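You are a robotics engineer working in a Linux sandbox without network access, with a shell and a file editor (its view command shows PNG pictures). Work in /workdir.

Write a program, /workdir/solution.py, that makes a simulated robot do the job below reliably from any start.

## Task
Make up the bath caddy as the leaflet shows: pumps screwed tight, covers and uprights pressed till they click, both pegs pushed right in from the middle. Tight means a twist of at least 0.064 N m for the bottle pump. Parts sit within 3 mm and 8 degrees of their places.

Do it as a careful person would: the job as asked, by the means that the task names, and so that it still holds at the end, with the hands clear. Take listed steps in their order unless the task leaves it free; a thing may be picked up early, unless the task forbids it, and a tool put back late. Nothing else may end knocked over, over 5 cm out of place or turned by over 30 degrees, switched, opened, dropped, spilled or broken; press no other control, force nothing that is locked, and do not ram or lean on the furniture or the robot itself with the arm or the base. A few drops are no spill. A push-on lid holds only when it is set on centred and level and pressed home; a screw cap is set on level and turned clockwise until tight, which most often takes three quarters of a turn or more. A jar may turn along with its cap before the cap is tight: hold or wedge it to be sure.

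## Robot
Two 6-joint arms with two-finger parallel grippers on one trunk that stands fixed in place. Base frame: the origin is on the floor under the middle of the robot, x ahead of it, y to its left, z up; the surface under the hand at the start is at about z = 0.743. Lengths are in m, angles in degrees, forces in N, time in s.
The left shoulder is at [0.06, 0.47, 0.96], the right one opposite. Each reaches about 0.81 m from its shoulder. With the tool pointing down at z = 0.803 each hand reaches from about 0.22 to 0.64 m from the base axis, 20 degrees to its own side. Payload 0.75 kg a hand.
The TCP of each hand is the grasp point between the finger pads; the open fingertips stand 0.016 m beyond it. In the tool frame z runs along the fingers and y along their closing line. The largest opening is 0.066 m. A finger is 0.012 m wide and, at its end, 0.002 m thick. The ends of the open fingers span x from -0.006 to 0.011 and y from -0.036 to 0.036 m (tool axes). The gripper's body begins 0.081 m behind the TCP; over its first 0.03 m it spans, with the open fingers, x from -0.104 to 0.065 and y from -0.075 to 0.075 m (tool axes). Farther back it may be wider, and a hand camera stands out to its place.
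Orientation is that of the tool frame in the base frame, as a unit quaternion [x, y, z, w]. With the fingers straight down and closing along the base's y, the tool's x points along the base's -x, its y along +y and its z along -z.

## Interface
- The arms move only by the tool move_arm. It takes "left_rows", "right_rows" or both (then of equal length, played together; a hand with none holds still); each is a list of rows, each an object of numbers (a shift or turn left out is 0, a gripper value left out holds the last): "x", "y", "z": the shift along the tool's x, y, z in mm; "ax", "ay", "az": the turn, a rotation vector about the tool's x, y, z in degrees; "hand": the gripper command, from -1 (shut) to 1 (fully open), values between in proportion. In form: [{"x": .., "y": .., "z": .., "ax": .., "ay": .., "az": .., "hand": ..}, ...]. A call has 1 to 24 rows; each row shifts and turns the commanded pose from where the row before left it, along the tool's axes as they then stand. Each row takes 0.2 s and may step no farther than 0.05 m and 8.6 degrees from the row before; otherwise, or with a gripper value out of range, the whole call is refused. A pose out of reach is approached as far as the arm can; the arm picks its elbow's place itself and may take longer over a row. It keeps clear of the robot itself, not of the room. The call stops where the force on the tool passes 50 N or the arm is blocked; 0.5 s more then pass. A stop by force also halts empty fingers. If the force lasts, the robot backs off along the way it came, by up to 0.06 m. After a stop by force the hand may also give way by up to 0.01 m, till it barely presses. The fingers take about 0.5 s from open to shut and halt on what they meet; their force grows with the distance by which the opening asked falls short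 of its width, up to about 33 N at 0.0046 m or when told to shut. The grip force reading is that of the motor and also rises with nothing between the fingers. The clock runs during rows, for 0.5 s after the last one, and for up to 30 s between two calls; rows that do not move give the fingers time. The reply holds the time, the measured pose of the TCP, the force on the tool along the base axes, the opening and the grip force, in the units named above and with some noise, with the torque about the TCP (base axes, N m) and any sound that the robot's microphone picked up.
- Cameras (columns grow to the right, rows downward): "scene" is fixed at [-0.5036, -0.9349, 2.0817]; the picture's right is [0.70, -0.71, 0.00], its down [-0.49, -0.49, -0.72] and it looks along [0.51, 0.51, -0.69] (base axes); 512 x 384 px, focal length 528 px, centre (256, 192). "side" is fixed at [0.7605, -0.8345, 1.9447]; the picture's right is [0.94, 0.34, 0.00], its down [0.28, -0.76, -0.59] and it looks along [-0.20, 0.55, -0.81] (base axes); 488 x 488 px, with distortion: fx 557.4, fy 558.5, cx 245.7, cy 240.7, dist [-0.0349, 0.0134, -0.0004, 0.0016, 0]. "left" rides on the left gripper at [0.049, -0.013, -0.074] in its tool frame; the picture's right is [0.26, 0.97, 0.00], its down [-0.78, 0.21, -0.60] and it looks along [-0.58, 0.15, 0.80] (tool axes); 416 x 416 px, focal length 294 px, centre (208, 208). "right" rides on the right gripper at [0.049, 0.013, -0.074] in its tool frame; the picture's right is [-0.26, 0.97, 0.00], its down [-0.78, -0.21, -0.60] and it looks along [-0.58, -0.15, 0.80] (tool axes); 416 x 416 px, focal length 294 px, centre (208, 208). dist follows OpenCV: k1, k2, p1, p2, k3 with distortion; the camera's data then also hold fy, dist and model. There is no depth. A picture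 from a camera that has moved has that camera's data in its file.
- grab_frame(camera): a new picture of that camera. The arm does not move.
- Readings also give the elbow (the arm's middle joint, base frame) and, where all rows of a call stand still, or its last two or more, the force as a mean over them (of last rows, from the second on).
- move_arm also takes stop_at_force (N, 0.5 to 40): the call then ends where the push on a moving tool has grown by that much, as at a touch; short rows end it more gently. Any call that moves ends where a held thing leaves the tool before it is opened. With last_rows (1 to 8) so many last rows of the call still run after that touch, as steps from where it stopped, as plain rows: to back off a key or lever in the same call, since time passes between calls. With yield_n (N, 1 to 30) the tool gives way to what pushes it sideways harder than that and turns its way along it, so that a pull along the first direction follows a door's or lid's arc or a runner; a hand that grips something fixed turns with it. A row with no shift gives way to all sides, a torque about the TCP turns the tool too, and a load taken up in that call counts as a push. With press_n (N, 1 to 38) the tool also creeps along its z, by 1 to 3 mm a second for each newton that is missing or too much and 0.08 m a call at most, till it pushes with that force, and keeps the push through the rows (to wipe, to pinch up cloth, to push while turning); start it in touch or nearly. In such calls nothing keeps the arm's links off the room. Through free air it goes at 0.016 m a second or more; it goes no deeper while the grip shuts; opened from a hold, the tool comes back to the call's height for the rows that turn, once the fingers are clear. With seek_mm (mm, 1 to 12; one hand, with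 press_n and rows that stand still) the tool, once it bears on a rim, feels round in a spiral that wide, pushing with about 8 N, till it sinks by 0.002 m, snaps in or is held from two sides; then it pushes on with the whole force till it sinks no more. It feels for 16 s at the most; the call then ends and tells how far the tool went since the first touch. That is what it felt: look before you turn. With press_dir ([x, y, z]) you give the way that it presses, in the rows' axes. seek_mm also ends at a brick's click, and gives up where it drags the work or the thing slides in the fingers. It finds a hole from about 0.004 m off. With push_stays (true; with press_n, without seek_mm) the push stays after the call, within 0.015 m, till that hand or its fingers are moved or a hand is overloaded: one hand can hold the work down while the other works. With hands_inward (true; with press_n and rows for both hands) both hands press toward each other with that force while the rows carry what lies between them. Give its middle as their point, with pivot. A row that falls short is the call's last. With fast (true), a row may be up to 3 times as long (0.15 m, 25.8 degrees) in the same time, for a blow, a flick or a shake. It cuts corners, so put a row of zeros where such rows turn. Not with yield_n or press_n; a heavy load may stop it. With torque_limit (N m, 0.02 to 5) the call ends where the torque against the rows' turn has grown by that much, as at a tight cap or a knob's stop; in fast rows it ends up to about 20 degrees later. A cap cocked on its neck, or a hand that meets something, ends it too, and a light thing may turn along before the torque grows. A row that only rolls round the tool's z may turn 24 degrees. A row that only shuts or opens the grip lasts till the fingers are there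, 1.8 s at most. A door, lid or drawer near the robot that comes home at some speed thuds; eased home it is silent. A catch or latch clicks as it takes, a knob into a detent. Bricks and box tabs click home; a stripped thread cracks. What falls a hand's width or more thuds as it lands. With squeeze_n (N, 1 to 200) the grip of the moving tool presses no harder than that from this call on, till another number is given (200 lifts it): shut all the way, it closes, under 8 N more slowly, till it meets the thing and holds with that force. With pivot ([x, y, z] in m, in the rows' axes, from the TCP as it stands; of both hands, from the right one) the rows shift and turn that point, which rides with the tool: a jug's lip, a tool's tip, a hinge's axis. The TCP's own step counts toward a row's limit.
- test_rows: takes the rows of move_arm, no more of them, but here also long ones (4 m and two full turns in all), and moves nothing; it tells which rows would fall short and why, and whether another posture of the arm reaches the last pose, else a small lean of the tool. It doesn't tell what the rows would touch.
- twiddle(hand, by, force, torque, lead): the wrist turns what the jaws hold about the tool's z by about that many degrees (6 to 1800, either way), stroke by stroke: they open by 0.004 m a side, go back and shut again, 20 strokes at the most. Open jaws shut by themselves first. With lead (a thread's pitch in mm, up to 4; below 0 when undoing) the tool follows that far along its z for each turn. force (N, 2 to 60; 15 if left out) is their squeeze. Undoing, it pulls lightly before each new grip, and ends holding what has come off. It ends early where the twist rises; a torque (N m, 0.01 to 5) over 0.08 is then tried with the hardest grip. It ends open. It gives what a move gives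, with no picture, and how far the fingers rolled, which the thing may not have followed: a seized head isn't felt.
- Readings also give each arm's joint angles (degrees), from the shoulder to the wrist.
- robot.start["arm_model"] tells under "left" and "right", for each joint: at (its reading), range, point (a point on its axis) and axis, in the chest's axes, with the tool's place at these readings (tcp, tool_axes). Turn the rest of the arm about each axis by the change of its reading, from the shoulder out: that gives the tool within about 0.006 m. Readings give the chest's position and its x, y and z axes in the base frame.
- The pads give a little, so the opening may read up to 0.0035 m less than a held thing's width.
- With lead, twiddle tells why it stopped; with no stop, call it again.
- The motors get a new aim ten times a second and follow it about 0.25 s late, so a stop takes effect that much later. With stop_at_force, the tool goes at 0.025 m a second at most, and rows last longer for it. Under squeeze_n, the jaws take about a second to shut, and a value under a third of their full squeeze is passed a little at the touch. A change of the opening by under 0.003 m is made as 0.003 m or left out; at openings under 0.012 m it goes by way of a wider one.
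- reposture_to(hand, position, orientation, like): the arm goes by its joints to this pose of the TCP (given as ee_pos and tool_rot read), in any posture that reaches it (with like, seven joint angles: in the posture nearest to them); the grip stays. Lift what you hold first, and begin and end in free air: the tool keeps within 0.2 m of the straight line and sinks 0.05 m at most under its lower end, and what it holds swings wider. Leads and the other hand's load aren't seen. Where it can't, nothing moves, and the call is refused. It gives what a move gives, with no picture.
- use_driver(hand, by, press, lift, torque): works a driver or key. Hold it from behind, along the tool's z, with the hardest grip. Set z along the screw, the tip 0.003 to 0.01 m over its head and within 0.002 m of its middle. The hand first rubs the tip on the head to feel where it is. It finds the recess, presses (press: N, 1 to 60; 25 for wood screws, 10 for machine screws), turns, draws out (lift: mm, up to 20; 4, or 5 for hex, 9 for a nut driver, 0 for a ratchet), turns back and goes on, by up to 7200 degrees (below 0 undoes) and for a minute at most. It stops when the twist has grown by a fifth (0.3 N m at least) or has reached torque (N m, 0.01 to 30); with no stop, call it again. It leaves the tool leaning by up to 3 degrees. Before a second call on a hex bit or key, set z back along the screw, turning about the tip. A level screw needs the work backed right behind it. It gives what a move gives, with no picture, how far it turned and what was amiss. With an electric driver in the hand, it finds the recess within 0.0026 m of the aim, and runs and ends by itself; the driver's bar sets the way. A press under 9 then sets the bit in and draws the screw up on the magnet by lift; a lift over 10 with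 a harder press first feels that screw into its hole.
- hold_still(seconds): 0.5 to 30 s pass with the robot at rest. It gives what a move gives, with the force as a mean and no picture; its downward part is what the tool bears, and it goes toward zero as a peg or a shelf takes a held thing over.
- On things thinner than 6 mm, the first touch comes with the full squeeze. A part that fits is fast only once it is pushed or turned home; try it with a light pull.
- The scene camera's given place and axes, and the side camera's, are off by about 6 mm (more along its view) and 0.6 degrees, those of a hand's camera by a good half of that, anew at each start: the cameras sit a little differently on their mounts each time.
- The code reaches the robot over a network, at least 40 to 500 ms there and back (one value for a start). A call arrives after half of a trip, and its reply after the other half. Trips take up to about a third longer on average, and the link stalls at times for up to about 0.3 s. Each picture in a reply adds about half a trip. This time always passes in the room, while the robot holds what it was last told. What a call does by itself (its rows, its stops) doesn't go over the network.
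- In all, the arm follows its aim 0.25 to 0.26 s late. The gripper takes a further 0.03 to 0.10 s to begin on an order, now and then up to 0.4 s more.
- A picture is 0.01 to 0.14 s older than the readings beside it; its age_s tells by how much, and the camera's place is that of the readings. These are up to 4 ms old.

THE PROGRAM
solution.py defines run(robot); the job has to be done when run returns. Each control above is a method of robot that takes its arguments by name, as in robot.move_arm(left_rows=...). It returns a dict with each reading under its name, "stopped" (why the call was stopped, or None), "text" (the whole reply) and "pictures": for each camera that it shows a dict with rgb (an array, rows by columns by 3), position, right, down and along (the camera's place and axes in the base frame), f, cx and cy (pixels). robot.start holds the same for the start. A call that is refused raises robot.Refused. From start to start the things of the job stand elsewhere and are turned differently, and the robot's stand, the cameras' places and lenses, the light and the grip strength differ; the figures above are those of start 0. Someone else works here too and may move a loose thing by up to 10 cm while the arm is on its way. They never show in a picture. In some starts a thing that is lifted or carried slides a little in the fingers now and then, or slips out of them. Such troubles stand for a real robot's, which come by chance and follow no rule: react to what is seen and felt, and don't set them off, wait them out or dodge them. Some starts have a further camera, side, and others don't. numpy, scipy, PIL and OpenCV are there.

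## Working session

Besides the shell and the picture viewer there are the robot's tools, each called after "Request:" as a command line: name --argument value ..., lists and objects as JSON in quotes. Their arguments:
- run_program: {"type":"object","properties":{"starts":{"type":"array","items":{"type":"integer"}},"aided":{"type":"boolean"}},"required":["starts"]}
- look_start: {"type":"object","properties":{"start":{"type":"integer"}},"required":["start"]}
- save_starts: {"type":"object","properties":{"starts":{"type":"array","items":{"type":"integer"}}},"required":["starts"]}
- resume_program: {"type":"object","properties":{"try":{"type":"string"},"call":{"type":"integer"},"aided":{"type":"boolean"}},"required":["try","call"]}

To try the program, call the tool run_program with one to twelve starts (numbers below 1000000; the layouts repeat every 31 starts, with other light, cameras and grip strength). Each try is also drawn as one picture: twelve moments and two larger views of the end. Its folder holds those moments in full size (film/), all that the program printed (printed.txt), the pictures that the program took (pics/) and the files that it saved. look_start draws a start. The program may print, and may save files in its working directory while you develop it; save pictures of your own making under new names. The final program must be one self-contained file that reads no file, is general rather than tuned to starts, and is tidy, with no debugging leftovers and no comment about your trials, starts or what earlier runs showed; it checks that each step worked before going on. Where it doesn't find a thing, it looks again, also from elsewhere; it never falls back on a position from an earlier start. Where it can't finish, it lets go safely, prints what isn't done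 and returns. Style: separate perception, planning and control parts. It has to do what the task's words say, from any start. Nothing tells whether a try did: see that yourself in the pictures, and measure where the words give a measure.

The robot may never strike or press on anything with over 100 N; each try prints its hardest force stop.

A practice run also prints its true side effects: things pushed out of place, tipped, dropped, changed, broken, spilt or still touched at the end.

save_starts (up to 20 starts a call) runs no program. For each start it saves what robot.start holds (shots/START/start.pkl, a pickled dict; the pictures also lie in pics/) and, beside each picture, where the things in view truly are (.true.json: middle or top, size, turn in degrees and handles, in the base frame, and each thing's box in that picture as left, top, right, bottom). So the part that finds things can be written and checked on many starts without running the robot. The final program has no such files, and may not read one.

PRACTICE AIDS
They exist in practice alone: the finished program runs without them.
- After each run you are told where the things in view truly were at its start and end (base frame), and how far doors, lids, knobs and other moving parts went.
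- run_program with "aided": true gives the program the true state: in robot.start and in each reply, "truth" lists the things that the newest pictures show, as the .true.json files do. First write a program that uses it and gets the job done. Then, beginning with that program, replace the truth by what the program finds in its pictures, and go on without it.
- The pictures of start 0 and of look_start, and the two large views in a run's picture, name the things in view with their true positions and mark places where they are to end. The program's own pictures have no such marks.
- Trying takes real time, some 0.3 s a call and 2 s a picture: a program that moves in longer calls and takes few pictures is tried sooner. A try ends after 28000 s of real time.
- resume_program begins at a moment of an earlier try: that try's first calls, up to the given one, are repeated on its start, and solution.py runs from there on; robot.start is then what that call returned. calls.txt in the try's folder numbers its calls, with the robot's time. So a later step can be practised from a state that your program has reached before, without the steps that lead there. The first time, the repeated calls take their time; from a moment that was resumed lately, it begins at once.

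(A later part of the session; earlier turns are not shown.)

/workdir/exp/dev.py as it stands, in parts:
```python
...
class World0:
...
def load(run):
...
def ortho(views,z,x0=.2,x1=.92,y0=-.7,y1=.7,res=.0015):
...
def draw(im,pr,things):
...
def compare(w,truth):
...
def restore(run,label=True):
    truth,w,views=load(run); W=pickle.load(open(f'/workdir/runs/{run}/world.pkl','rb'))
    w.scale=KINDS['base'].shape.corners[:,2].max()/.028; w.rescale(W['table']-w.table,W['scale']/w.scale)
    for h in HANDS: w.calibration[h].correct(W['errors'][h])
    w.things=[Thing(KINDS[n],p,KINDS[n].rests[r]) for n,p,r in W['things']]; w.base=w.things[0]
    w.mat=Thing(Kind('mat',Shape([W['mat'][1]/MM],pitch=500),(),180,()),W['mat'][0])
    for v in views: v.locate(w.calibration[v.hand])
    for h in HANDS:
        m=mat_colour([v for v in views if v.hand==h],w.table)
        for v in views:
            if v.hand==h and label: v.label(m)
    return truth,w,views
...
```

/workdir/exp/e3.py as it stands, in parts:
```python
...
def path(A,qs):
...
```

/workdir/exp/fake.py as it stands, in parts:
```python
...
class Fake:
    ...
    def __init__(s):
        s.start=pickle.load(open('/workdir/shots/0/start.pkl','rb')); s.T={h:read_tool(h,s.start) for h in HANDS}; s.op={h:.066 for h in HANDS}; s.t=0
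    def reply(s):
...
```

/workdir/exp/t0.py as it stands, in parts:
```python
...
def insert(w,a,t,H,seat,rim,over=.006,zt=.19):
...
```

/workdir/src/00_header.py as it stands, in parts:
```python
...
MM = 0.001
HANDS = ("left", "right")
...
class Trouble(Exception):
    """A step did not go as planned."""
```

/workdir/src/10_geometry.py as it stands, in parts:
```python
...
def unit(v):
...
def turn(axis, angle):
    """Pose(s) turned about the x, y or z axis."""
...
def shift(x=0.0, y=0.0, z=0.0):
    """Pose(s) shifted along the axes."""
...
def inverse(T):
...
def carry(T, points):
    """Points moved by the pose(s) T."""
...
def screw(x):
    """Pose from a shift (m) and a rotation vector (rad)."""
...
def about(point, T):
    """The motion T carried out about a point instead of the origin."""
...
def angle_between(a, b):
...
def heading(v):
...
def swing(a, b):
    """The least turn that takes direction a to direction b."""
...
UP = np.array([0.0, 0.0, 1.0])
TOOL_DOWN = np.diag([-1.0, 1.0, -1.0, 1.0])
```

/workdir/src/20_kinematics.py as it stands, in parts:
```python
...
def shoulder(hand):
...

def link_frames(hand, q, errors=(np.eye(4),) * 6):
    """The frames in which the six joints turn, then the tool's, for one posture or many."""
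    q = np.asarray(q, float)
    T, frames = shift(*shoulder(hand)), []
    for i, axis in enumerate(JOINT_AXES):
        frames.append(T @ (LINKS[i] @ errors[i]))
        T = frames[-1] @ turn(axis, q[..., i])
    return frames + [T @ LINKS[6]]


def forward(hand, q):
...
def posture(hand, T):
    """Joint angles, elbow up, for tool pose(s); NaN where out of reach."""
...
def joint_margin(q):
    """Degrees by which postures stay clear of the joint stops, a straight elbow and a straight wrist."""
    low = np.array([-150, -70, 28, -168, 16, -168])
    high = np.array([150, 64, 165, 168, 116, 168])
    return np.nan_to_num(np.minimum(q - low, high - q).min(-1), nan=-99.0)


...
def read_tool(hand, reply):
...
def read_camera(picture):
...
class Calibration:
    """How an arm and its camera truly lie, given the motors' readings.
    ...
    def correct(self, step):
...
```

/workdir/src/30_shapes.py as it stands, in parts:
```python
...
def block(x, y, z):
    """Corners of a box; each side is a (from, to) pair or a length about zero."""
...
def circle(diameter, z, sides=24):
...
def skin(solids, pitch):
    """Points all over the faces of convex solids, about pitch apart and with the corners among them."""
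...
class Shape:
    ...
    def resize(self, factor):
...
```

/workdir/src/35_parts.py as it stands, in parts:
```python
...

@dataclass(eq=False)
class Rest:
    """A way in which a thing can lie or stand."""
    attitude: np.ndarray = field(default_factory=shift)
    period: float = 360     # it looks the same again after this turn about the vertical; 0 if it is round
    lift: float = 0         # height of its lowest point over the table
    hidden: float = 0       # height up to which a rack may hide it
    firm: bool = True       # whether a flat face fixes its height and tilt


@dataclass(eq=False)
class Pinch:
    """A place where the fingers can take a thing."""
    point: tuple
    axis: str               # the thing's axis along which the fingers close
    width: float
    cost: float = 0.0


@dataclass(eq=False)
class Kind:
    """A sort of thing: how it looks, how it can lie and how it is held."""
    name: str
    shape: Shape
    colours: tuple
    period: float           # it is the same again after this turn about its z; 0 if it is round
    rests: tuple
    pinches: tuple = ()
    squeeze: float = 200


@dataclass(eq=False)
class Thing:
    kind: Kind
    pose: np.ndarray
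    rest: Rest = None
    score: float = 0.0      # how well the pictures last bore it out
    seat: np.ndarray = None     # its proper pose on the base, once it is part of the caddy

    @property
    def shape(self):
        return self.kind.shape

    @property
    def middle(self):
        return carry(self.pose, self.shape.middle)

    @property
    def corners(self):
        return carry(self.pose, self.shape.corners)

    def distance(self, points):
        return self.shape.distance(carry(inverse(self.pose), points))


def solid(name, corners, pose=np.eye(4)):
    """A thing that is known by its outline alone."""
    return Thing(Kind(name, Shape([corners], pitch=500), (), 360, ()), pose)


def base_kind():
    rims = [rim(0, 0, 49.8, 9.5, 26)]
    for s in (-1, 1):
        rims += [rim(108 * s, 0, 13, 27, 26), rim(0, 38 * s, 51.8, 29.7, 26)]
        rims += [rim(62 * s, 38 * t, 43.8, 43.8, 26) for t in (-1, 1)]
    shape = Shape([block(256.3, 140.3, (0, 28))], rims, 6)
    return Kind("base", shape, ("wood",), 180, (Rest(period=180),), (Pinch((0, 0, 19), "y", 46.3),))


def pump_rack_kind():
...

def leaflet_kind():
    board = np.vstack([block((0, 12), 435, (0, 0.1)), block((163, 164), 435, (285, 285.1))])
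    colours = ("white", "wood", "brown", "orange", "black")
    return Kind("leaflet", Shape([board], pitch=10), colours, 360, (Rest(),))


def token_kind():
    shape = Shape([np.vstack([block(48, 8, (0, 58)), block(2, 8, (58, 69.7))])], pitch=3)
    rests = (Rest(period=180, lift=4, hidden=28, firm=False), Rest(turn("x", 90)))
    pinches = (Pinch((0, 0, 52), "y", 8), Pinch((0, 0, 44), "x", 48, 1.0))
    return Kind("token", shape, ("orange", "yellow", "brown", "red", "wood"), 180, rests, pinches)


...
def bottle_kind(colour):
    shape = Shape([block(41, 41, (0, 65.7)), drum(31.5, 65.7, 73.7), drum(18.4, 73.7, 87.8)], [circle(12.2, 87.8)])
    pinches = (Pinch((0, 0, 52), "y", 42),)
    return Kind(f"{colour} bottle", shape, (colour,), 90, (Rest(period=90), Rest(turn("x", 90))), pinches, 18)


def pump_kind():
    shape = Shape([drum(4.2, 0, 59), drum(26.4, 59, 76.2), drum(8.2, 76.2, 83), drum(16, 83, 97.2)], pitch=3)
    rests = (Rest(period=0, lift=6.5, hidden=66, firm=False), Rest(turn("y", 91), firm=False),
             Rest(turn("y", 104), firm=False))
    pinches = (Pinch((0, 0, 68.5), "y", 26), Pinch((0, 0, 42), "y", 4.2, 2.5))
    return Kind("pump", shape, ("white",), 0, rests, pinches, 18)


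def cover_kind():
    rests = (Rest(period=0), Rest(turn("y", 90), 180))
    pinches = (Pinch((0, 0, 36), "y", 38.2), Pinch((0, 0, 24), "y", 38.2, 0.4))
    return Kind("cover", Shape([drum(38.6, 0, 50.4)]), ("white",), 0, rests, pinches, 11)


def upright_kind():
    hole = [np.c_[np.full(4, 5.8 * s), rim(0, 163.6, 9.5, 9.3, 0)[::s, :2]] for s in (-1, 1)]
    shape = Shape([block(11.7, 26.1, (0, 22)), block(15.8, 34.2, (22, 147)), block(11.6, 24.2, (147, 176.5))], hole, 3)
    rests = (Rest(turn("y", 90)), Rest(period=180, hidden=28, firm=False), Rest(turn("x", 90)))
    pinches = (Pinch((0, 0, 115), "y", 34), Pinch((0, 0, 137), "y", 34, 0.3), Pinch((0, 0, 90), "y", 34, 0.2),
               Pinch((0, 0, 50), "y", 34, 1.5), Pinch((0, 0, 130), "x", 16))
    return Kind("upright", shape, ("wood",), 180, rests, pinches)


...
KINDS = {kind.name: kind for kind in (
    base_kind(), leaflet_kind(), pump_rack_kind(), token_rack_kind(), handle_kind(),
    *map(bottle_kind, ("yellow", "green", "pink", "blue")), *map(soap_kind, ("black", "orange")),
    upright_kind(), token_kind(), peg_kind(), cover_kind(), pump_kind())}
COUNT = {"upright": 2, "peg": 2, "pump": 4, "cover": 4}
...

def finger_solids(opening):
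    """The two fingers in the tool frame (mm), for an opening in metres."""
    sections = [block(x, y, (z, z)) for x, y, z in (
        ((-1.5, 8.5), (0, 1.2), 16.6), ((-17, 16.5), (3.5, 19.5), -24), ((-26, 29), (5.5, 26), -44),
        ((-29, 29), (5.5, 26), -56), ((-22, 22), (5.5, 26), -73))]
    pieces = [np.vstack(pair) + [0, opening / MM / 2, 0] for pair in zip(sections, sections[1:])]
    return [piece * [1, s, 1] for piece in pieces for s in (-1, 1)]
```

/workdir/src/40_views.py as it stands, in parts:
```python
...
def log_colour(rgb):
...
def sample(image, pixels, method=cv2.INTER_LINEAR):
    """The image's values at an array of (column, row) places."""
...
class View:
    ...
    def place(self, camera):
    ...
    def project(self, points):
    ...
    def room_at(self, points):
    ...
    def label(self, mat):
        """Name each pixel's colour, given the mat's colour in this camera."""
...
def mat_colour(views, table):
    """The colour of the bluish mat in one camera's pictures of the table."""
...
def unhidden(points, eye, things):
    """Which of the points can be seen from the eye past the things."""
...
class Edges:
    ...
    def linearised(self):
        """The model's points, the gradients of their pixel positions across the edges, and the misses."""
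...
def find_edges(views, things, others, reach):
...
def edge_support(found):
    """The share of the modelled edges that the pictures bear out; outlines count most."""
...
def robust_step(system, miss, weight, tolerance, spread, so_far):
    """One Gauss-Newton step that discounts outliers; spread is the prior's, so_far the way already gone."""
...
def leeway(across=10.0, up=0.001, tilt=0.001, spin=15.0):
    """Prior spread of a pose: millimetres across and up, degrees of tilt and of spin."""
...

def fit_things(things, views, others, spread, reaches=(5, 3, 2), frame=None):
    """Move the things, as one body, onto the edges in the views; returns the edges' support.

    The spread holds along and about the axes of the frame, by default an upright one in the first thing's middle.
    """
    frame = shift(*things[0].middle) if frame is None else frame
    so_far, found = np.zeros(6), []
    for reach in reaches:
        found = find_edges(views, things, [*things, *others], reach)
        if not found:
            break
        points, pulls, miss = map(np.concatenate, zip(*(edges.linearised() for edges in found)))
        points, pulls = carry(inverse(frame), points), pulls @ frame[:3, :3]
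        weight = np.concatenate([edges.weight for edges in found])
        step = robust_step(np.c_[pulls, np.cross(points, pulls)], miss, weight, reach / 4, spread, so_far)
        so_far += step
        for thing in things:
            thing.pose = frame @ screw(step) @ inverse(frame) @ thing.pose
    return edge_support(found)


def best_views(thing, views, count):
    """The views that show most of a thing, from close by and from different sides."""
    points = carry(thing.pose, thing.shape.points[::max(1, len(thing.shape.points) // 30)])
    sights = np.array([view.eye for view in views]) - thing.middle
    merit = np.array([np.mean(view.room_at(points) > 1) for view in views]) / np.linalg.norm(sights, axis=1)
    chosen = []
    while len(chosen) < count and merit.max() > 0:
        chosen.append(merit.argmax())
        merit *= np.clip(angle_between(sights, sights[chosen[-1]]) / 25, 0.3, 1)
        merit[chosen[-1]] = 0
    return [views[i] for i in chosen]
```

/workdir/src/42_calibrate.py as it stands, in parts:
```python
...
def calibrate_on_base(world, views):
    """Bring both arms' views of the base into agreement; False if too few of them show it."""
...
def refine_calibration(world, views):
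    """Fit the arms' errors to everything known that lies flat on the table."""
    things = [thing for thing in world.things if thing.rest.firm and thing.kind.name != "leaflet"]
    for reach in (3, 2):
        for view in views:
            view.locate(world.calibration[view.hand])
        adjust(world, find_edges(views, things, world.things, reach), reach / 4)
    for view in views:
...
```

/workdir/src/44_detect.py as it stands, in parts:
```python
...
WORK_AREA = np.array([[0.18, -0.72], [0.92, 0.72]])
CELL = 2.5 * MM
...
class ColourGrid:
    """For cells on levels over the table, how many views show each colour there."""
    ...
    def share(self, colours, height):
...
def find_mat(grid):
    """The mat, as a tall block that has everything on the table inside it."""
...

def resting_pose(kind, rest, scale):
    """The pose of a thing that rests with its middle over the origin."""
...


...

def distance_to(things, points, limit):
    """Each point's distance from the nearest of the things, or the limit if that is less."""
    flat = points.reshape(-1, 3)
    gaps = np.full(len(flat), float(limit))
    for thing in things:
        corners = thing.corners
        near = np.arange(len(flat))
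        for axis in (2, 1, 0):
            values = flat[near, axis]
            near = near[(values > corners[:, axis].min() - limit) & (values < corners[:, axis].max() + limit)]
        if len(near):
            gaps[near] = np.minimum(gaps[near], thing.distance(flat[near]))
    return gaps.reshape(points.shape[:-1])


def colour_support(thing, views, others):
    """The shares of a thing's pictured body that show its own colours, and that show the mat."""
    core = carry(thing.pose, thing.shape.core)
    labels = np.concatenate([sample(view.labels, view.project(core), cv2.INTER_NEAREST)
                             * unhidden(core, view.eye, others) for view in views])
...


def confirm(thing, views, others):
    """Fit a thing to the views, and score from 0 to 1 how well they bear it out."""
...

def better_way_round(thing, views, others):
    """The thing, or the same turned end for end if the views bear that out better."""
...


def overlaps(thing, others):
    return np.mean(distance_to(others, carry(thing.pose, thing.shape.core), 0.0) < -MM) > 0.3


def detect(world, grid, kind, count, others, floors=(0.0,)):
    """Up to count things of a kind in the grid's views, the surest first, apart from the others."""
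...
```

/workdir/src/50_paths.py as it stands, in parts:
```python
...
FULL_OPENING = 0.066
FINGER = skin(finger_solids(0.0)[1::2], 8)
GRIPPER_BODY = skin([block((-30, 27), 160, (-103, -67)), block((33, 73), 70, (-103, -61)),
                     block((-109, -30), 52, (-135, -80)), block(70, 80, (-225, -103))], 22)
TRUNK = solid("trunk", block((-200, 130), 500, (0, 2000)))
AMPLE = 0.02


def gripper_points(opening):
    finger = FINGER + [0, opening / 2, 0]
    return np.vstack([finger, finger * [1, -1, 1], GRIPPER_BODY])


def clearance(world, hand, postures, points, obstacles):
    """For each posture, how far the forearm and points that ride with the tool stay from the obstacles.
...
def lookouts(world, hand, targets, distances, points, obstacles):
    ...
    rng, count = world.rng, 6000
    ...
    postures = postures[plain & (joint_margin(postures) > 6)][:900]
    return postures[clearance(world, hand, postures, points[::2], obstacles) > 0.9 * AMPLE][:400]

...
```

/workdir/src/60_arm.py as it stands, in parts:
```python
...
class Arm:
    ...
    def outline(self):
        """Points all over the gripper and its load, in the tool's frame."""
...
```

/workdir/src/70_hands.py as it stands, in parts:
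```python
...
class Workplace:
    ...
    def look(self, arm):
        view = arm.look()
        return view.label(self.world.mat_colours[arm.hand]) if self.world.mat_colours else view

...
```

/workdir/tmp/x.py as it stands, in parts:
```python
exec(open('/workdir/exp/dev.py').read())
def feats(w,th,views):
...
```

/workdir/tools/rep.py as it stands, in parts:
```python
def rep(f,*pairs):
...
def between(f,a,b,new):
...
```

```bash
cd /workdir && export OMP_NUM_THREADS=1 PYTHONPATH=tools && cp -r src old/src_ctx3 && python3 - <<'E'
from rep import *
# ---- kinematics
rep('src/20_kinematics.py','low = np.array([-150, -70, 28, -168, 16, -168])','low = np.array([-150, -70, 25, -168, 16, -168])','high = np.array([150, 64, 165, 168, 116, 168])','high = np.array([150, 67, 165, 168, 118, 168])')
rep('src/20_kinematics.py','''def link_frames(''','''def reach_to(points):
    """How far points lie, seen from above, from the nearer shoulder."""
    return np.hypot(points[..., 0] - shoulder("left")[0], np.abs(points[..., 1]) - shoulder("left")[1])


def nearer_hand(point):
    return "left" if point[1] > 0 else "right"


def link_frames(''')
# ---- parts
rep('src/35_parts.py','''    width: float
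    cost: float = 0.0
''','''    width: float
    cost: float = 0.0
    spin: float = 0.0       # turn of that axis about the thing's z
    sunk: bool = False      # whether the fingers reach it through pockets
''','''    seat: np.ndarray = None     # its proper pose on the base, once it is part of the caddy
''','''    place: "Place" = None   # where it sits, once it is part of the caddy
''','(Pinch((0, 0, 19), "y", 46.3),))','(Pinch((0, 0, 19), "y", 46.3, sunk=True),))',
'''    pinches = (Pinch((0, 0, 52), "y", 42),)
''','''    pinches = (Pinch((0, 0, 52), "y", 42), Pinch((0, 0, 60), "y", 42, 0.5),
               *(Pinch((0, 0, 83), "y", 18.4, 2.0, spin) for spin in range(0, 90, 15)))
''','''    pinches = (Pinch((0, 0, 68.5), "y", 26), Pinch((0, 0, 42), "y", 4.2, 2.5))
''','''    pinches = (Pinch((0, 0, 68.5), "y", 26), *(Pinch((0, 0, z), "y", 4.2, 4.5 - z / 20) for z in (8, 25, 42)))
''','''    pinches = (Pinch((0, 0, 36), "y", 38.2), Pinch((0, 0, 24), "y", 38.2, 0.4))
''','''    pinches = tuple(Pinch((0, 0, z), "y", 38.2, cost) for z, cost in ((36, 0), (24, 0.4), (11, 1.5)))
''','''    pinches = (Pinch((0, 0, 115), "y", 34), Pinch((0, 0, 137), "y", 34, 0.3), Pinch((0, 0, 90), "y", 34, 0.2),
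               Pinch((0, 0, 50), "y", 34, 1.5), Pinch((0, 0, 130), "x", 16))
''','''    pinches = (*(Pinch((0, 0, z), "y", 34, abs(z - 110) / 50) for z in (35, 62, 90, 115, 137)),
               Pinch((0, 0, 130), "x", 16), Pinch((0, 0, 10), "y", 26, 3), Pinch((0, 0, 165), "y", 24, 2))
''','base_kind(), leaflet_kind(), pump_rack_kind()','base_kind(), pump_rack_kind()')
between('src/35_parts.py','def leaflet_kind','def token_kind','')
between('src/35_parts.py','@dataclass(eq=False)\nclass Place','def finger_solids','''@dataclass(eq=False)
class Place:
    """Where the leaflet puts a part: x runs along the base to the right, y to its back."""
    part: str
    position: tuple
    gates: tuple            # heights over the landing at which the part has to enter something on its way down
    host: str = "base"      # what it goes into or onto
    fastening: str = ""
    spin: float = 0
    proud: float = 0        # how much higher it lands than it sits once it is screwed or pressed home
    short: float = 0        # how far back along its own x it lands, to be slid home from there

    def __str__(self):
        x, y, _ = np.sign(self.position).astype(int)
        return " ".join(filter(None, [("", "back", "front")[y], ("", "right", "left")[x], self.part]))

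    def seat(self, scale):
        return shift(*np.array(self.position) * MM * scale) @ turn("z", self.spin)

    def rise(self, scale):
        """From how high over its landing the part comes straight down."""
        return (max(self.gates, default=18) * scale + 18) * MM


BOTTLE_POCKETS = {"blue": (-62, 38), "pink": (62, 38), "green": (-62, -38), "yellow": (62, -38)}
LEAFLET = (
    [Place("token", (0, 0, 6.3), (22,))],
    [Place("black soap", (0, -38, 6.3), (22,)), Place("orange soap", (0, 38, 6.3), (22,))],
    [Place(f"{colour} bottle", (*pocket, 6.3), (22,)) for colour, pocket in BOTTLE_POCKETS.items()],
    [Place("pump", (*pocket, 21), (67, 8), "bottle", "screw", proud=6) for pocket in BOTTLE_POCKETS.values()],
    [Place("cover", (*pocket, 74.2), (43, 22), "bottle", "press", proud=0.8) for pocket in BOTTLE_POCKETS.values()],
    [Place("upright", (108 * s, 0, 6), (21,), "base", "press", proud=1) for s in (-1, 1)],
    [Place("handle", (0, 0, 153), (30,), "upright")],
    [Place("peg", (102.2 * s, 0, 164.8), (), "upright", "squeeze", spin=90 - 90 * s, short=31) for s in (-1, 1)],
)


''')
# ---- views
between('src/40_views.py','def fit_things','def best_views','''def move_together(things, motion):
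    """Move things as one body; a round thing alone is not spun about its axis, since no picture shows that."""
    for thing in things:
        pose = motion @ thing.pose
        if len(things) == 1 and not thing.kind.period:
            pose[:3, :3] = (swing(thing.pose[:3, 2], pose[:3, 2]) @ thing.pose)[:3, :3]
        thing.pose = pose


def fit_things(things, views, others, spread, reaches=(5, 3, 2), frame=None):
    """Move the things, as one body, onto the edges in the views; returns the edges' support.

    The spread holds along and about the axes of the frame, by default an upright one in the first thing's middle.
    """
    frame = shift(*things[0].middle) if frame is None else frame
    so_far, found = np.zeros(6), []
    for reach in reaches:
        found = find_edges(views, things, [*things, *others], reach)
        if not found:
            break
        points, pulls, miss = map(np.concatenate, zip(*(edges.linearised() for edges in found)))
        blur = np.hypot(0.9, 0.4 * MM * np.linalg.norm(pulls, axis=1))
        points, pulls = carry(inverse(frame), points), pulls @ frame[:3, :3] / blur[:, None]
        weight = np.concatenate([edges.weight for edges in found])
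        step = robust_step(np.c_[pulls, np.cross(points, pulls)], miss / blur, weight, reach / 4, spread, so_far)
        so_far += step
        move_together(things, frame @ screw(step) @ inverse(frame))
    return edge_support(found)


def track(things, views, others, spread, scatter, enough, frame=None):
    """Fit things where they are thought to be and, while the support is not enough, from places scattered round."""
    frame = shift(*things[0].middle) if frame is None else frame
    jolts = np.random.default_rng(0).normal(size=(24, 6)) * scatter * np.linspace(0, 1, 24)[:, None] ** 0.3
    start, best = things[0].pose, (-1.0, 0.0, None)
    for jolt in jolts:
        move_together(things, frame @ screw(jolt) @ inverse(frame) @ start @ inverse(things[0].pose))
        support = fit_things(things, views, others, spread, (9, 5, 3, 2), frame)
        best = max(best, (support - 0.08 * jolt.any(), support, things[0].pose), key=lambda trial: trial[0])
        if best[1] >= enough:
            break
    move_together(things, best[2] @ inverse(things[0].pose))
    return best[1]


''')
# ---- detect
between('src/44_detect.py','def distance_to','def colour_support','''def distance_to(things, points, limit):
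    """Each point's distance from the nearest of the things, or the limit if that is less."""
    flat = points.reshape(-1, 3)
    gaps, columns = np.full(len(flat), float(limit)), np.ascontiguousarray(flat.T)
    least, most = columns.min(1, initial=np.inf), columns.max(1, initial=-np.inf)
    for thing in things:
        corners = thing.corners
        low, high = corners.min(0) - limit, corners.max(0) + limit
        if np.all((low < most) & (high > least)):
            near = np.flatnonzero(columns[2] < high[2])
            for axis in (1, 0):
                values = columns[axis, near]
                near = near[(values > low[axis]) & (values < high[axis])]
            for chunk in np.split(near, np.arange(5000, len(near), 5000)) if len(near) else ():
                gaps[chunk] = np.minimum(gaps[chunk], thing.distance(flat[chunk]))
    return gaps.reshape(points.shape[:-1])


''')
rep('src/44_detect.py','''def resting_pose(''','''def find_leaflet(grid):
    """The leaflet on its stand, if the line shows along which its white foot meets the mat."""
    paper = grid.share(["white", "wood"], 9 * MM) - grid.share(["mat"], 9 * MM)
    paper[:, :int((0.55 - grid.corner[0]) / CELL)] = 0
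    cells = (np.stack(np.meshgrid(np.arange(101), np.arange(221), 0), -1)[:, :, 0] - [50, 110, 0]) * CELL
    best, leaflet = 0.6, []
    for yaw, width in itertools.product(range(-18, 19), np.arange(0.38, 0.48, 0.015)):
        back, along, _ = np.moveaxis(carry(turn("z", -yaw), cells), -1, 0)
        pattern = np.where((back > 0) & (np.abs(along) < width / 2), 1, -1) * (np.abs(back) < 0.02) * (np.abs(along) < 0.26)
        scores = cv2.matchTemplate(paper, np.float32(pattern / np.abs(pattern).sum()), cv2.TM_CCORR)
        _, score, _, corner = cv2.minMaxLoc(scores)
        if score > best:
            best, pose = score, shift(*(np.add(corner, (50, 110)) * CELL + grid.corner), grid.table) @ turn("z", yaw)
            board = np.vstack([block((-3, 200), width / MM + 15, (0, 1)), block((165, 200), width / MM + 15, (329, 330))])
            leaflet = [(board, pose)]
    grid.leaflet_score = best #DEV
    return [solid("leaflet", *found) for found in leaflet]


def resting_pose(''')
between('src/44_detect.py','def better_way_round','def overlaps','''def streakiness(cover, views, others):
    """How uneven the shades are across a cover's bottom end: its open end shows the streaks inside."""
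    radius, outward = cover.shape.corners[:, 0].max(), -cover.pose[:3, 2]
    disc = carry(cover.pose, np.vstack([circle(0.52 * radius * ring, 0, 6 * ring) for ring in (1, 2, 3)]))
    spreads, weights = [0.108], [1.0]
    for view in views:
        sight = view.eye - cover.pose[:3, 3]
        if unit(sight) @ outward > 0.25 and view.room_at(disc).min() > 1 and unhidden(disc, view.eye, others).all():
            spreads.append(log_colour(sample(view.image, view.project(disc)))[:, 2].std())
            weights.append((sight @ outward / (sight @ sight)) ** 2)
    return np.average(spreads, weights=weights)


def end_for_end(thing):
    """The pose of a thing turned over within its own outline."""
    return thing.pose @ about(thing.shape.middle, turn("x", 180))


def better_way_round(thing, views, others):
    """The thing, or the same turned end for end if the views bear that out better."""
    if thing.kind.name == "cover" and thing.rest.period:
        turned = Thing(thing.kind, end_for_end(thing), thing.rest, thing.score)
        return max(thing, turned, key=lambda cover: streakiness(cover, views, others))
    turned = Thing(thing.kind, about(thing.middle, turn("z", 180)) @ thing.pose, thing.rest)
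    return turned if thing.rest.period == 360 and confirm(turned, views, others) > thing.score else thing


''')
E
cat > src/48_world.py <<'E'
# ======================================================================================================
# Perception: what is known of the scene
# ======================================================================================================

class World:
    """The table, the things on it, the kit's size and the arms' errors."""

    def __init__(self, start):
        self.calibration = {
            hand: Calibration(hand, inverse(read_tool(hand, start)) @ read_camera(start["pictures"][hand]))
            for hand in HANDS}
        self.table, self.scale = 0.743, 1.0
        self.base = self.mat = None
        self.things, self.mat_colours = [], {}
        self.doubts = []                # spots round which the scene may have changed
        self.failures = Counter()       # by kind, hand and grasp
        self.rng = np.random.default_rng(0)

    @property
    def fixtures(self):
        return [thing for thing in self.things if not thing.kind.pinches]

    @property
    def caddy(self):
        return [self.base] + [thing for thing in self.things if thing.place]

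    @property
    def loose(self):
        return self.others(*self.fixtures, *self.caddy)

    def named(self, name):
        return [thing for thing in self.things if thing.kind.name == name]

    def others(self, *things):
        return [thing for thing in self.things if thing not in things]

    def lacking(self, kind):
        return COUNT.get(kind.name, 1) - len(self.named(kind.name))

    def occupant(self, place):
        return next((thing for thing in self.things if thing.place is place), None)

    def hosts(self, place):
        """The parts of the caddy, other than the base, that a place lies on."""
        return [thing for thing in self.caddy[1:] if thing.kind.name.endswith(place.host)
                and (place.part == "handle" or np.allclose(thing.place.position[:2], place.position[:2], atol=10))]

    def seat(self, place):
        """The pose of a part that is home in its place, given how its hosts truly stand."""
        pose, hosts = self.base.pose @ place.seat(self.scale), self.hosts(place)
        if not hosts:
            return pose
        near_top = 0.92 * hosts[0].shape.corners[:, 2].max() * UP
        drawn = np.array([carry(self.base.pose @ host.place.seat(self.scale), near_top) for host in hosts])
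        true = np.array([carry(host.pose, near_top) for host in hosts])
        spin = turn("z", heading(true[-1] - true[0]) - heading(drawn[-1] - drawn[0]))
        return shift(*(true - drawn).mean(0)[:2]) @ pose @ spin

    def landing(self, place):
        return self.seat(place) @ shift(-place.short * MM * self.scale, 0, place.proud * MM * self.scale)

    def rescale(self, rise, factor):
        self.table += rise
        self.scale *= factor
        for kind in KINDS.values():
            kind.shape.resize(factor)
        for thing in self.things:
            thing.pose = shift(z=rise) @ thing.pose

    def ground(self, pitch):
        """Points all over the table, as far as it is known."""
        points = np.array([(x, y, self.table) for x in np.arange(0.24, 0.86, pitch) for y in np.arange(-0.66, 0.67, pitch)])
        return points[self.mat.distance(points) < 0] if self.mat else points

    def lose(self, thing):
        self.doubts.append(thing.middle)
        if thing is not self.base:
            self.things.remove(thing)

    def take_stock(self, views):
        """Calibrate the arms on the views of the whole table, and find everything in them."""
        refine_calibration(self, views)
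        for hand in HANDS:
            self.mat_colours[hand] = mat_colour([view for view in views if view.hand == hand], self.table)
        for view in views:
            view.label(self.mat_colours[view.hand])
        grid = ColourGrid(views, self.table, self.things)
        self.mat = find_mat(grid)
        self.things += find_leaflet(grid)
        self.find_lacking(views)
        refine_calibration(self, views)
        for thing in self.others(*self.named("leaflet")):
            if confirm(thing, views, self.others(thing)) < 0.48:
                self.doubts.append(thing.middle)

    def find_lacking(self, views, area=WORK_AREA, floors=(0.0,)):
        """Look in the views for whatever belongs to the kit and has no known place."""
        grid = ColourGrid(views, self.table, self.things, area)
        for kind in filter(self.lacking, KINDS.values()):
            self.things += detect(self, grid, kind, self.lacking(kind), self.things, floors)
            if kind.name in ("handle", "upright"):
                grid = ColourGrid(views, self.table, self.things, area)

    def update(self, views, covered):
        """Bring up to date the part of the table whose points the views cover."""
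        def within(thing, margin):
            return np.linalg.norm((covered - thing.middle)[:, :2], axis=1).min() < margin

        if within(self.base, 0.08) and self.refit_caddy(best_views(self.base, views, 5)) < 0.45:
            self.find_caddy(views)
        for thing in self.loose:
            if within(thing, 0.03) and confirm(thing, views, self.others(thing)) < 0.45:
                self.things.remove(thing)
        area = np.array([covered.min(0) - 0.15, covered.max(0) + 0.15])[:, :2]
        self.find_lacking(views, area, (0.0, self.base.shape.corners[:, 2].max()))

    def refit_caddy(self, views):
        """Fit the base and all that sits in it, as one body, to the views; returns their support."""
        caddy, pose = self.caddy, self.base.pose
        level = shift(*pose[:2, 3], self.table) @ turn("z", heading(pose[:, 0]))
        move_together(caddy, level @ inverse(pose))
        support = track(caddy, views, self.others(*caddy), leeway(3, 1, 0.2, 1.5), leeway(8, spin=3), 0.5)
        if support < 0.35:
            move_together(caddy, level @ inverse(self.base.pose))
        return support

    def find_caddy(self, views):
        """Look for the base anew, and bring along what sits in it."""
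        others = self.others(*self.caddy)
        for base in detect(self, ColourGrid(views, self.table, others), self.base.kind, 1, others):
            pose = max(alike(base.kind, base.pose), key=lambda pose: pose[:, 0] @ self.base.pose[:, 0])
            move_together(self.caddy, pose @ inverse(self.base.pose))

    def note_changes(self, view):
        """Put in doubt the places of loose things where a view shows the bare mat."""
        for thing in self.loose:
            if np.mean(view.room_at(carry(thing.pose, thing.shape.core)) > 1) > 0.7:
                others = self.others(thing)
                if (colour_support(thing, [view], others)[1] > 0.6
                        and edge_support(find_edges([view], [thing], others, 3)) < 0.2):
                    self.doubts.append(thing.middle)
E
python3 - <<'E'
import sys; sys.path.insert(0,'/workdir/tools')
from rep import *
rep('src/42_calibrate.py','if thing.rest.firm and thing.kind.name != "leaflet"]','if thing.rest and thing.rest.firm]')
rep('src/35_parts.py','''def solid(name''','''def alike(kind, pose):
    """The poses in which a thing fills the same space in the same way."""
    return pose @ turn("z", np.arange(0, 360, kind.period or 15))


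def solid(name''')
rep('src/50_paths.py','''def gripper_points(opening):
    finger = FINGER + [0, opening / 2, 0]
    return np.vstack([finger, finger * [1, -1, 1], GRIPPER_BODY])
''','''def gripper_points(opening):
    """Points all over the gripper, for one opening or many."""
    sides = np.repeat([0.5, -0.5, 0], [len(FINGER), len(FINGER), len(GRIPPER_BODY)])
    return np.vstack([FINGER, FINGER * [1, -1, 1], GRIPPER_BODY]) + np.multiply.outer(opening, np.outer(sides, [0, 1, 0]))
''','''AMPLE = 0.02
''','''FAR_SIDE = solid("far side of the table", block((700, 1200), 1600, (0, 1060)))
AMPLE = 0.02
''','points[::2], obstacles) > 0.9','points[::2], obstacles + [FAR_SIDE]) > 0.9')
E
cat > src/54_grasps.py <<'E'
# ======================================================================================================
# Planning: grasps, and moves by way of the table
# ======================================================================================================

PAD = np.array([3.5, 0, 8]) * MM        # the spot between the pads where a thing is held
FINGERTIP = 16.6 * MM
CLOSING = {"x": turn("z", 90), "y": np.eye(4), "z": turn("x", 90)}
SPARES = (24, 15, 9, 5)                 # millimetres by which the fingers may open wider than a thing
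TABLE_RISE = 0.05


@dataclass(eq=False)
class Hold:
    """A way for a hand to meet a thing at some pose."""
    hand: str
    grasp: int              # holds with the same hand and grasp have the thing the same way in the fingers
    tool: np.ndarray
    posture: np.ndarray
    above: np.ndarray       # the posture from which the tool comes straight down
    width: float
    cost: float
    opening: float = None   # how wide the fingers can open there, once that has been worked out

    @property
    def rise(self):
        return forward(self.hand, self.above)[2, 3] - self.tool[2, 3]


def leaning(frame, leans):
    """Tool poses that close along the frame's y, come down its z or lean from it, and face either way."""
    return np.array([frame @ turn("y", lean) @ TOOL_DOWN @ turn("z", flip) for lean in leans for flip in (0, 180)])


@functools.cache
def grasps(kind, scale):
    """The tool's poses on a thing, with the width held and a cost for each."""
    rows = []
    for pinch, shallow in itertools.product(kind.pinches, (0, 1)):
        frame = shift(*np.array(pinch.point) * MM * scale) @ turn("z", pinch.spin) @ CLOSING[pinch.axis]
        leans = range(0, 61 if pinch.sunk else 360 if kind.period == 360 else 181, 15)
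        width = pinch.width * MM * scale
        rows += [(tool, width, pinch.cost + 0.6 * shallow)
                 for tool in leaning(frame, leans) @ shift(*-PAD - shallow * 4 * MM * UP)
                 if pinch.sunk or kind.shape.distance(carry(tool, gripper_points(width + 2 * MM))).min() > 0]
    return tuple(np.array(column) for column in zip(*rows))


def reachable(tools, names, widths, costs, rise, least_margin=1.0):
    """The holds at those of the tool poses that an arm can come down on from rise higher."""
    costs = costs + 0.5 * (angle_between(tools[:, :3, 2], -UP) / 45) ** 2 + 4 * np.abs(tools[:, 2, 1])
    found = []
    for hand in HANDS:
        low, _, high = postures = posture(hand, shift(z=[[0], [rise / 2], [rise]]) @ tools)
        margin, sweep = joint_margin(postures).min(0), np.abs(high - low).max(1)
        total = costs + np.clip(1 - margin / 10, 0, 1) + sweep / 100 + np.abs(low[:, 3]) / 400
        found += [Hold(hand, names[i], tools[i], low[i], high[i], widths[i], total[i])
                  for i in np.flatnonzero((margin > least_margin) & (sweep < 57 - 2 * least_margin))]
    return found


def grasps_at(world, kind, pose):
    """The tool poses, from above, on a thing at a pose, with the number, width and cost of each one's grasp."""
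    tools, widths, costs = grasps(kind, world.scale)
    poses = alike(kind, pose)
    slopes = np.einsum("pk,gkj->pgj", poses[:, 2, :3], tools[:, :3, :3])
    p, g = np.nonzero((np.abs(slopes[..., 1]) < 0.6) & (slopes[..., 2] < 0.05))
    return poses[p] @ tools[g], g, widths[g], costs[g]


def holds(world, kind, pose, rise):
    """All the ways in which the hands reach a thing at a pose, whatever may be in the way."""
    return reachable(*grasps_at(world, kind, pose), rise)


def skewed_holds(world, thing, rise):
    """Holds that meet a thing askew, so that it has to turn into line as the fingers shut."""
    tools, names, widths, costs = grasps_at(world, thing.kind, thing.pose)
    found = []
    for lean, spin in itertools.product(range(-30, 31, 10), range(-45, 46, 15)):
        skew = about(PAD, turn("z", spin) @ turn("x", lean))
        slant = angle_between(skew[:3, 1], [0, 1, 0])
        needed = (widths + 16 * MM * np.sin(np.radians(slant))) / np.cos(np.radians(slant))
        fit = needed < FULL_OPENING - 5 * MM
        found += reachable(tools[fit] @ skew, names[fit], needed[fit], costs[fit] + 1 + slant / 5, rise)
    found = sorted(found, key=lambda hold: hold.cost)[:3000]
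    return [hold for hold in found if thing.distance(carry(hold.tool, gripper_points(hold.width + 4 * MM))).min() > 0]


def vet(world, found, obstacles, spares=SPARES):
    """Choose how wide the fingers open at each hold, and add to its cost what the lack of room is worth."""
    for hand in {hold.hand for hold in found}:
        group = [hold for hold in found if hold.hand == hand]
        postures, widths = np.array([hold.posture for hold in group]), np.array([hold.width for hold in group])
        rooms, openings = np.full(len(group), -np.inf), widths.copy()
        index = np.arange(len(group))
        for spare in spares:
            index = index[rooms[index] < spare / 2 + 1]
            if len(index):
                trial = np.minimum(widths[index] + spare * MM, FULL_OPENING)
                gaps = clearance(world, hand, postures[index], gripper_points(trial), obstacles + [TRUNK]) / MM
                openings[index] = np.where(gaps > rooms[index] + 0.1, trial, openings[index])
                rooms[index] = np.maximum(rooms[index], np.minimum(gaps, spare / 2 + 1))
                index = index[gaps > -25]
        for hold, room, opening in zip(group, rooms, openings):
            hold.opening = opening
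            hold.cost += (max(8 - room, 0) / 4) ** 2 if room > 0.3 else np.inf


def best_of_each_grasp(world, found, obstacles):
    """For each hand and grasp the cheapest of the holds that has room."""
    waiting, best = sorted(found, key=lambda hold: hold.cost), {}
    while waiting:
        vet(world, waiting[:150], obstacles)
        for hold in waiting[:150]:
            best[hold.hand, hold.grasp] = min(best.get((hold.hand, hold.grasp), hold), hold, key=lambda hold: hold.cost)
        bound = min(hold.cost for hold in best.values()) + 9
        waiting = [hold for hold in waiting[150:] if hold.cost <= min(bound, best.get((hold.hand, hold.grasp), hold).cost)]
    return [hold for hold in best.values() if hold.cost < np.inf]


def best_pair(takes, leaves):
    """The cheapest way to take a thing and leave it with the same grasp: its cost and the two holds."""
    cheapest = {(hold.hand, hold.grasp): hold for hold in sorted(takes, key=lambda hold: -hold.cost)}
    pairs = ((cheapest.get((leave.hand, leave.grasp)), leave) for leave in leaves)
    return min(((take.cost + leave.cost, take, leave) for take, leave in pairs if take),
               key=lambda pair: pair[0], default=(np.inf, None, None))


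@dataclass
class Move:
    """The first leg of the cheapest way to bring a thing somewhere."""
    thing: Thing
    take: Hold
    destination: np.ndarray
    cost: float
    final: bool


def best_chain(world, thing, chains, bound=np.inf):
    """The best of some chains of stations, each with a cost of its own; holds are vetted only when they lead."""
    queue = sorted((cost, i) for i, (cost, _) in enumerate(chains))
    while queue and queue[0][0] < bound:
        estimate, i = heapq.heappop(queue)
        own_cost, stations = chains[i]
        legs = [best_pair(*pair) for pair in zip(stations, stations[1:])]
        cost = own_cost + sum(leg[0] for leg in legs)
        if cost <= estimate + 0.3:
            unvetted = {hold: None for leg in legs for hold in leg[1:] if hold.opening is None}
            if not unvetted:
                _, take, leave = legs[0]
                destination = leave.tool @ inverse(grasps(thing.kind, world.scale)[0][leave.grasp])
                return Move(thing, take, destination, cost, len(legs) == 1)
            vet(world, list(unvetted), world.others(thing))
        heapq.heappush(queue, (cost, i))
    return None


def free_poses(world, thing, rests, count, reserved=()):
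    """Random poses on the mat, within easy reach, that leave a thing well clear of all else."""
    rng, tries = world.rng, 25 * count
    attitudes = np.array([resting_pose(thing.kind, rest, world.scale) for rest in rests])
    spots = np.c_[rng.uniform(0.26, 0.7, tries), rng.uniform(-0.6, 0.6, tries), np.full(tries, world.table)]
    poses = shift(*spots.T) @ turn("z", rng.uniform(0, 360, tries)) @ attitudes[rng.integers(len(rests), size=tries)]
    poses = poses[reach_to(spots) < 0.69]
    points = carry(poses, thing.shape.skin[::len(thing.shape.skin) // 50])
    obstacles = [*world.others(thing), *reserved, FAR_SIDE]
    gaps = np.minimum(distance_to(obstacles, points, 0.04), -world.mat.distance(points)).min(1)
    return poses[gaps > 0.028][:count]


def table_rests(kind):
    """The ways in which a thing may safely be left on the table."""
    return [rest for rest in kind.rests if not rest.hidden][:1 if kind.name in ("pump", "upright") else 3]


def pick_rise(thing):
    """How far a thing is lifted straight up, to come out of any rack."""
    return 0.08 if thing.kind.name in ("pump", "upright") and thing.pose[2, 2] > 0.7 else TABLE_RISE


def least_cost(found):
    return min((hold.cost for hold in found), default=np.inf)


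def takes_of(world, thing, skewed=False):
    """The holds by which a thing can be picked up; those that have failed on it cost more."""
    rise = pick_rise(thing)
    found = skewed_holds(world, thing, rise) if skewed else holds(world, thing.kind, thing.pose, rise)
    for hold in found:
        hold.cost += 0.7 * world.failures[thing.kind, hold.hand, hold.grasp]
    return best_of_each_grasp(world, found, world.others(thing))


def plan_move(world, thing, takes, goal, rise):
    """A move of a thing to the goal, or to a spot on the table from which a new grasp gets it there."""
    leaves = best_of_each_grasp(world, holds(world, thing.kind, goal, rise), world.others(thing))
    direct = best_chain(world, thing, [(0, (takes, leaves))])
    bound = direct.cost if direct else np.inf
    if 3.5 + least_cost(takes) + least_cost(leaves) >= bound:
        return direct
    stops = [(np.linalg.norm(pose[:3, 3] - thing.middle), holds(world, thing.kind, pose, TABLE_RISE))
             for pose in free_poses(world, thing, table_rests(thing.kind), 150)]
    once = [(3 + way, (takes, stop, leaves)) for way, stop in stops]
    twice = [(6 + way, (takes, stop, then, leaves)) for (way, stop), (_, then) in itertools.permutations(stops[:35], 2)]
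    return best_chain(world, thing, once, bound) or direct or best_chain(world, thing, twice)


def plan_clearing(world, thing, reserved):
    """A move of a thing to a free spot nearby, away from the reserved things."""
    takes = takes_of(world, thing) or takes_of(world, thing, skewed=True)
    rests = [thing.rest] if thing.rest in table_rests(thing.kind) else table_rests(thing.kind)
    chains = [(4 * np.linalg.norm(pose[:3, 3] - thing.middle), (takes, holds(world, thing.kind, pose, TABLE_RISE)))
              for pose in free_poses(world, thing, rests, 150, reserved)]
    return best_chain(world, thing, chains)


def in_the_way(world, thing, pose, rise):
    """The loose things that keep the fingers from the best hold on a thing at a pose, and the room that it needs."""
    loose = [other for other in world.loose if other is not thing]
    found = best_of_each_grasp(world, holds(world, thing.kind, pose, rise), world.others(thing, *loose))
    if not found:
        return [], []
    hold = min(found, key=lambda hold: hold.cost)
    points = carry(hold.tool, gripper_points(hold.opening))
    room = solid("room", np.vstack([points, points * [1, 1, 0]]) / MM)
    return [other for other in loose if other.distance(points).min() < MM], [room]


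def best_hold(world, candidates, obstacles, spares):
    """The cheapest of some holds once they are vetted."""
    waiting, vetted = sorted(candidates, key=lambda hold: hold.cost), []
    while waiting and waiting[0].cost < least_cost(vetted):
        vet(world, waiting[:50], obstacles, spares)
        vetted, waiting = vetted + waiting[:50], waiting[50:]
    if least_cost(vetted) == np.inf:
        raise Trouble("the hand does not get there")
    return min(vetted, key=lambda hold: hold.cost)


def plain_holds(tools, width, rise, costs=0.0, hands=HANDS):
    found = reachable(tools, np.zeros(len(tools)), np.full(len(tools), width), costs, rise, -2.0)
    return [hold for hold in found if hold.hand in hands]


def plan_leave(world, arm, poses, rise):
    """A hold at which an arm leaves its load, just as it sits in the fingers, at the nearest of some poses."""
    thing = arm.load
    tools = np.reshape([alike(thing.kind, pose) for pose in poses], (-1, 4, 4)) @ inverse(arm.load_pose)
    ways = np.linalg.norm(tools[:, :3, 3] - thing.middle, axis=1)
    return best_hold(world, plain_holds(tools, arm.opening + MM, rise, 4 * ways, [arm.hand]), world.others(thing), SPARES)


def plan_press(world, thing):
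    """A hold at which the fingertips stand on the middle of a thing's top."""
    top = thing.pose @ shift(z=thing.shape.corners[:, 2].max())
    tools = np.vstack([leaning(frame, range(-50, 51, 10)) for frame in alike(thing.kind, top)])
    lower_edge = PAD[0] - 5 * MM * np.clip(tools[:, 2, 0] / 0.15, -1, 1)
    width = 15 * MM if thing.kind.name == "cover" else 11 * MM
    return best_hold(world, plain_holds(tools @ shift(-lower_edge, 0, -FINGERTIP), width, 0.035), world.others(thing), (1,))


def plan_squeeze(world, peg):
    """A hold at which the fingers close on a peg's head and the far side of its tenon, over the peg's point."""
    seat, size = world.seat(peg.place), MM * world.scale
    gap = max(0.0, -(inverse(seat) @ peg.pose)[0, 3])
    middle = (-10.2 * size - min(gap, 3 * MM)) / 2
    tools = leaning(seat @ shift(middle, 0, 10 * size) @ CLOSING["x"], range(-60, 61, 10)) @ shift(-PAD[0], 0, -FINGERTIP)
    tools = shift(z=5 * MM * np.abs(tools[:, 2, 0])) @ tools
    width = 2 * (middle + gap + 21.8 * size)
    return best_hold(world, plain_holds(tools, width, 0.035), world.others(*world.caddy), (16,))


def plan_stroke(world, pump):
    """A hold on a pump's collar from straight above, and how far the wrist can then turn clockwise."""
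    hand = nearer_hand(pump.middle)
    tool = shift(*carry(pump.pose, [0, 0, 61 * MM * world.scale]) + FINGERTIP * UP) @ TOOL_DOWN
    tools = tool @ turn("z", np.arange(-160, 161, 10) - np.nan_to_num(posture(hand, tool)[5]))
    width, spare = 26 * MM * world.scale, 16
    clear = clearance(world, hand, posture(hand, tools), gripper_points(width + spare * MM),
                      world.others(*world.caddy)) > 0.004
    stretches, _ = ndimage.label(clear)
    longest = np.flatnonzero(stretches == np.bincount(stretches, clear).argmax())
    hold = best_hold(world, plain_holds(tools[longest[:1]], width, 0.047, hands=[hand]), [], (spare,))
    return hold, 10.0 * (len(longest) - 1)


def stations_for_base(world):
    """Places for the base from which a hand can screw on every pump, best first, with the loose things in the way."""
    base = world.base
    x, y, spin = (grid.ravel() for grid in np.meshgrid(np.arange(0.3, 0.53, 0.008), np.arange(-0.2, 0.201, 0.008),
                                                       np.arange(-120, 121, 5)))
    poses = np.vstack([[base.pose], shift(x, y, world.table) @ turn("z", heading(base.pose[:, 0]) + spin)])
    necks = carry(poses, np.array([(*pocket, 0) for pocket in BOTTLE_POCKETS.values()]) * MM * world.scale)
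    reach = reach_to(necks).max(1)
    overhang = world.mat.distance(carry(poses, base.shape.corners[::2])).max(1)
    costs = (np.r_[0, 2 + np.abs(spin) / 120] + 3 * np.linalg.norm(poses[:, :3, 3] - base.pose[:3, 3], axis=1)
             + 2 * poses[:, 0, 0] ** 2 + 6 * np.abs(poses[:, 1, 3]) + 12 * np.abs(poses[:, 0, 3] - 0.4)
             + 80 * np.clip(reach - 0.555, 0, 1) + 40 * np.clip(overhang + 0.01, 0, 1))
    fit = (reach < 0.575) & (overhang < 0.012)
    poses, costs, others = poses[fit], costs[fit], world.others(base)
    half, to_base = base.shape.corners.max(0)[:2], inverse(poses)
    gaps = np.array([(np.abs(carry(to_base, carry(thing.pose, thing.shape.skin[::3]))[..., :2]) - half).max(-1).min(-1)
                     for thing in others])
    fixed = np.array([[thing in world.fixtures] for thing in others])
    costs += np.where(gaps < 0.01, np.where(fixed, np.inf, 2.5), np.clip(1 - gaps / 0.025, 0, 1)).sum(0)
    return [(poses[i], [thing for thing, gap in zip(others, gaps[:, i]) if gap < 0.01])
            for i in np.argsort(costs)[:1500] if costs[i] < np.inf]
E
cat > exp/det.py <<'E'
exec(open('/workdir/exp/dev.py').read())
run=sys.argv[1]; t0=time.time(); truth,w,views=load(run)
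assert calibrate_on_base(w,[v for v in views if v.tag=='base']); w.take_stock(views)
print(run,'k %.3f t %.0f'%(w.scale,time.time()-t0),compare(w,truth),[k for k in KINDS if w.lacking(KINDS[k])],len(w.named('leaflet')),len(w.doubts))
im,pr=ortho(views,w.table+.016); draw(im,pr,w.things); cv2.putText(im,run,(5,15),0,.5,(255,0,0)); cv2.imwrite(f'/workdir/tmp/o_{run.split("start")[1]}.png',im[...,::-1])
world_to(w,f'/workdir/runs/{run}/world.pkl')
E
cat > exp/state.py <<'E'
import pickle
PLACES=[p for s in LEAFLET for p in s]
def things_to(ts): return [(t.kind.name,t.pose.copy(),t.kind.rests.index(t.rest) if t.rest in t.kind.rests else -1,PLACES.index(t.place) if t.place else None,t.score,None if t.kind.name in KINDS else t.shape.solids[0]) for t in ts]
def things_from(T): return [Thing(KINDS[n],p,KINDS[n].rests[r] if r>=0 else Rest(firm=False),sc,None if s is None else PLACES[s]) if c is None else solid(n,c/MM,p) for n,p,r,s,sc,c in T]
def world_to(w,path,**extra):
    pickle.dump(dict(errors={h:w.calibration[h].errors for h in HANDS},mounts={h:w.calibration[h].given_mount for h in HANDS},mat=(w.mat.pose,w.mat.shape.solids[0]),table=w.table,scale=w.scale,mat_colours=w.mat_colours,things=things_to(w.things),**extra),open(path,'wb'))
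def world_from(path):
    W=pickle.load(open(path,'rb')); w=World(pickle.load(open('/workdir/shots/0/start.pkl','rb')))
    w.calibration={h:Calibration(h,W['mounts'][h]) for h in HANDS}
    w.scale=KINDS['base'].shape.corners[:,2].max()/.028; w.rescale(W['table']-w.table,W['scale']/w.scale)
    for h in HANDS: w.calibration[h].correct(W['errors'][h])
    w.things=things_from(W['things']); w.base=w.named('base')[0]
    w.mat=solid('mat',W['mat'][1]/MM,W['mat'][0]); w.mat_colours=W.get('mat_colours'); w.extra=W
    return w
E
python3 - <<'E'
import sys; sys.path.insert(0,'/workdir/tools')
from rep import *
between('exp/dev.py','class World0','def load','''def World0(mounts):
    w=World(pickle.load(open('/workdir/shots/0/start.pkl','rb'))); w.calibration={h:Calibration(h,mounts[h]) for h in HANDS}; return w
''')
between('exp/dev.py','def restore','PAL=','')
E
export OMP_NUM_THREADS=1; (for i in 0 2 4 6 8 10; do python3 exp/det.py 011_start$i; done > tmp/a.txt 2>&1 & for i in 1 3 5 7 9; do python3 exp/det.py 011_start$i; done > tmp/b.txt 2>&1; wait); cat tmp/a.txt tmp/b.txt | cut -c1-200 | head -30; ls runs/019_start0/pics | head -3;  ls runs/011_start0/pics | wc -l; df -h /workdir | tail -1; du -sh runs/011_start0
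```

```text
Traceback (most recent call last):
  File "/workdir/exp/det.py", line 1, in <module>
    exec(open('/workdir/exp/dev.py').read())
    ~~~~^^^^^^^^^^^^^^^^^^^^^^^^^^^^^^^^^^^^
  File "<string>", line 2, in <module>
  File "/workdir/src/00_header.py", line 12, in <module>
    import cv2
ModuleNotFoundError: No module named 'cv2'
Traceback (most recent call last):
  File "/workdir/exp/det.py", line 1, in <module>
    exec(open('/workdir/exp/dev.py').read())
    ~~~~^^^^^^^^^^^^^^^^^^^^^^^^^^^^^^^^^^^^
  File "<string>", line 2, in <module>
  File "/workdir/src/00_header.py", line 12, in <module>
    import cv2
ModuleNotFoundError: No module named 'cv2'
Traceback (most recent call last):
  File "/workdir/exp/det.py", line 1, in <module>
    exec(open('/workdir/exp/dev.py').read())
    ~~~~^^^^^^^^^^^^^^^^^^^^^^^^^^^^^^^^^^^^
  File "<string>", line 2, in <module>
  File "/workdir/src/00_header.py", line 12, in <module>
    import cv2
ModuleNotFoundError: No module named 'cv2'
Traceback (most recent call last):
  File "/workdir/exp/det.py", line 1, in <module>
    exec(open('/workdir/exp/dev.py').read())
    ~~~~^^^^^^^^^^^^^^^^^^^^^^^^^^^^^^^^^^^^
  File "<string>", line 2, in <module>
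  File "/workdir/src/00_header.py", line 12, in <module>
209_left.json
209_left.png
219_left.json
100
/dev/vda        252G  2.7G   79G   4% /
39M	runs/011_start0
```

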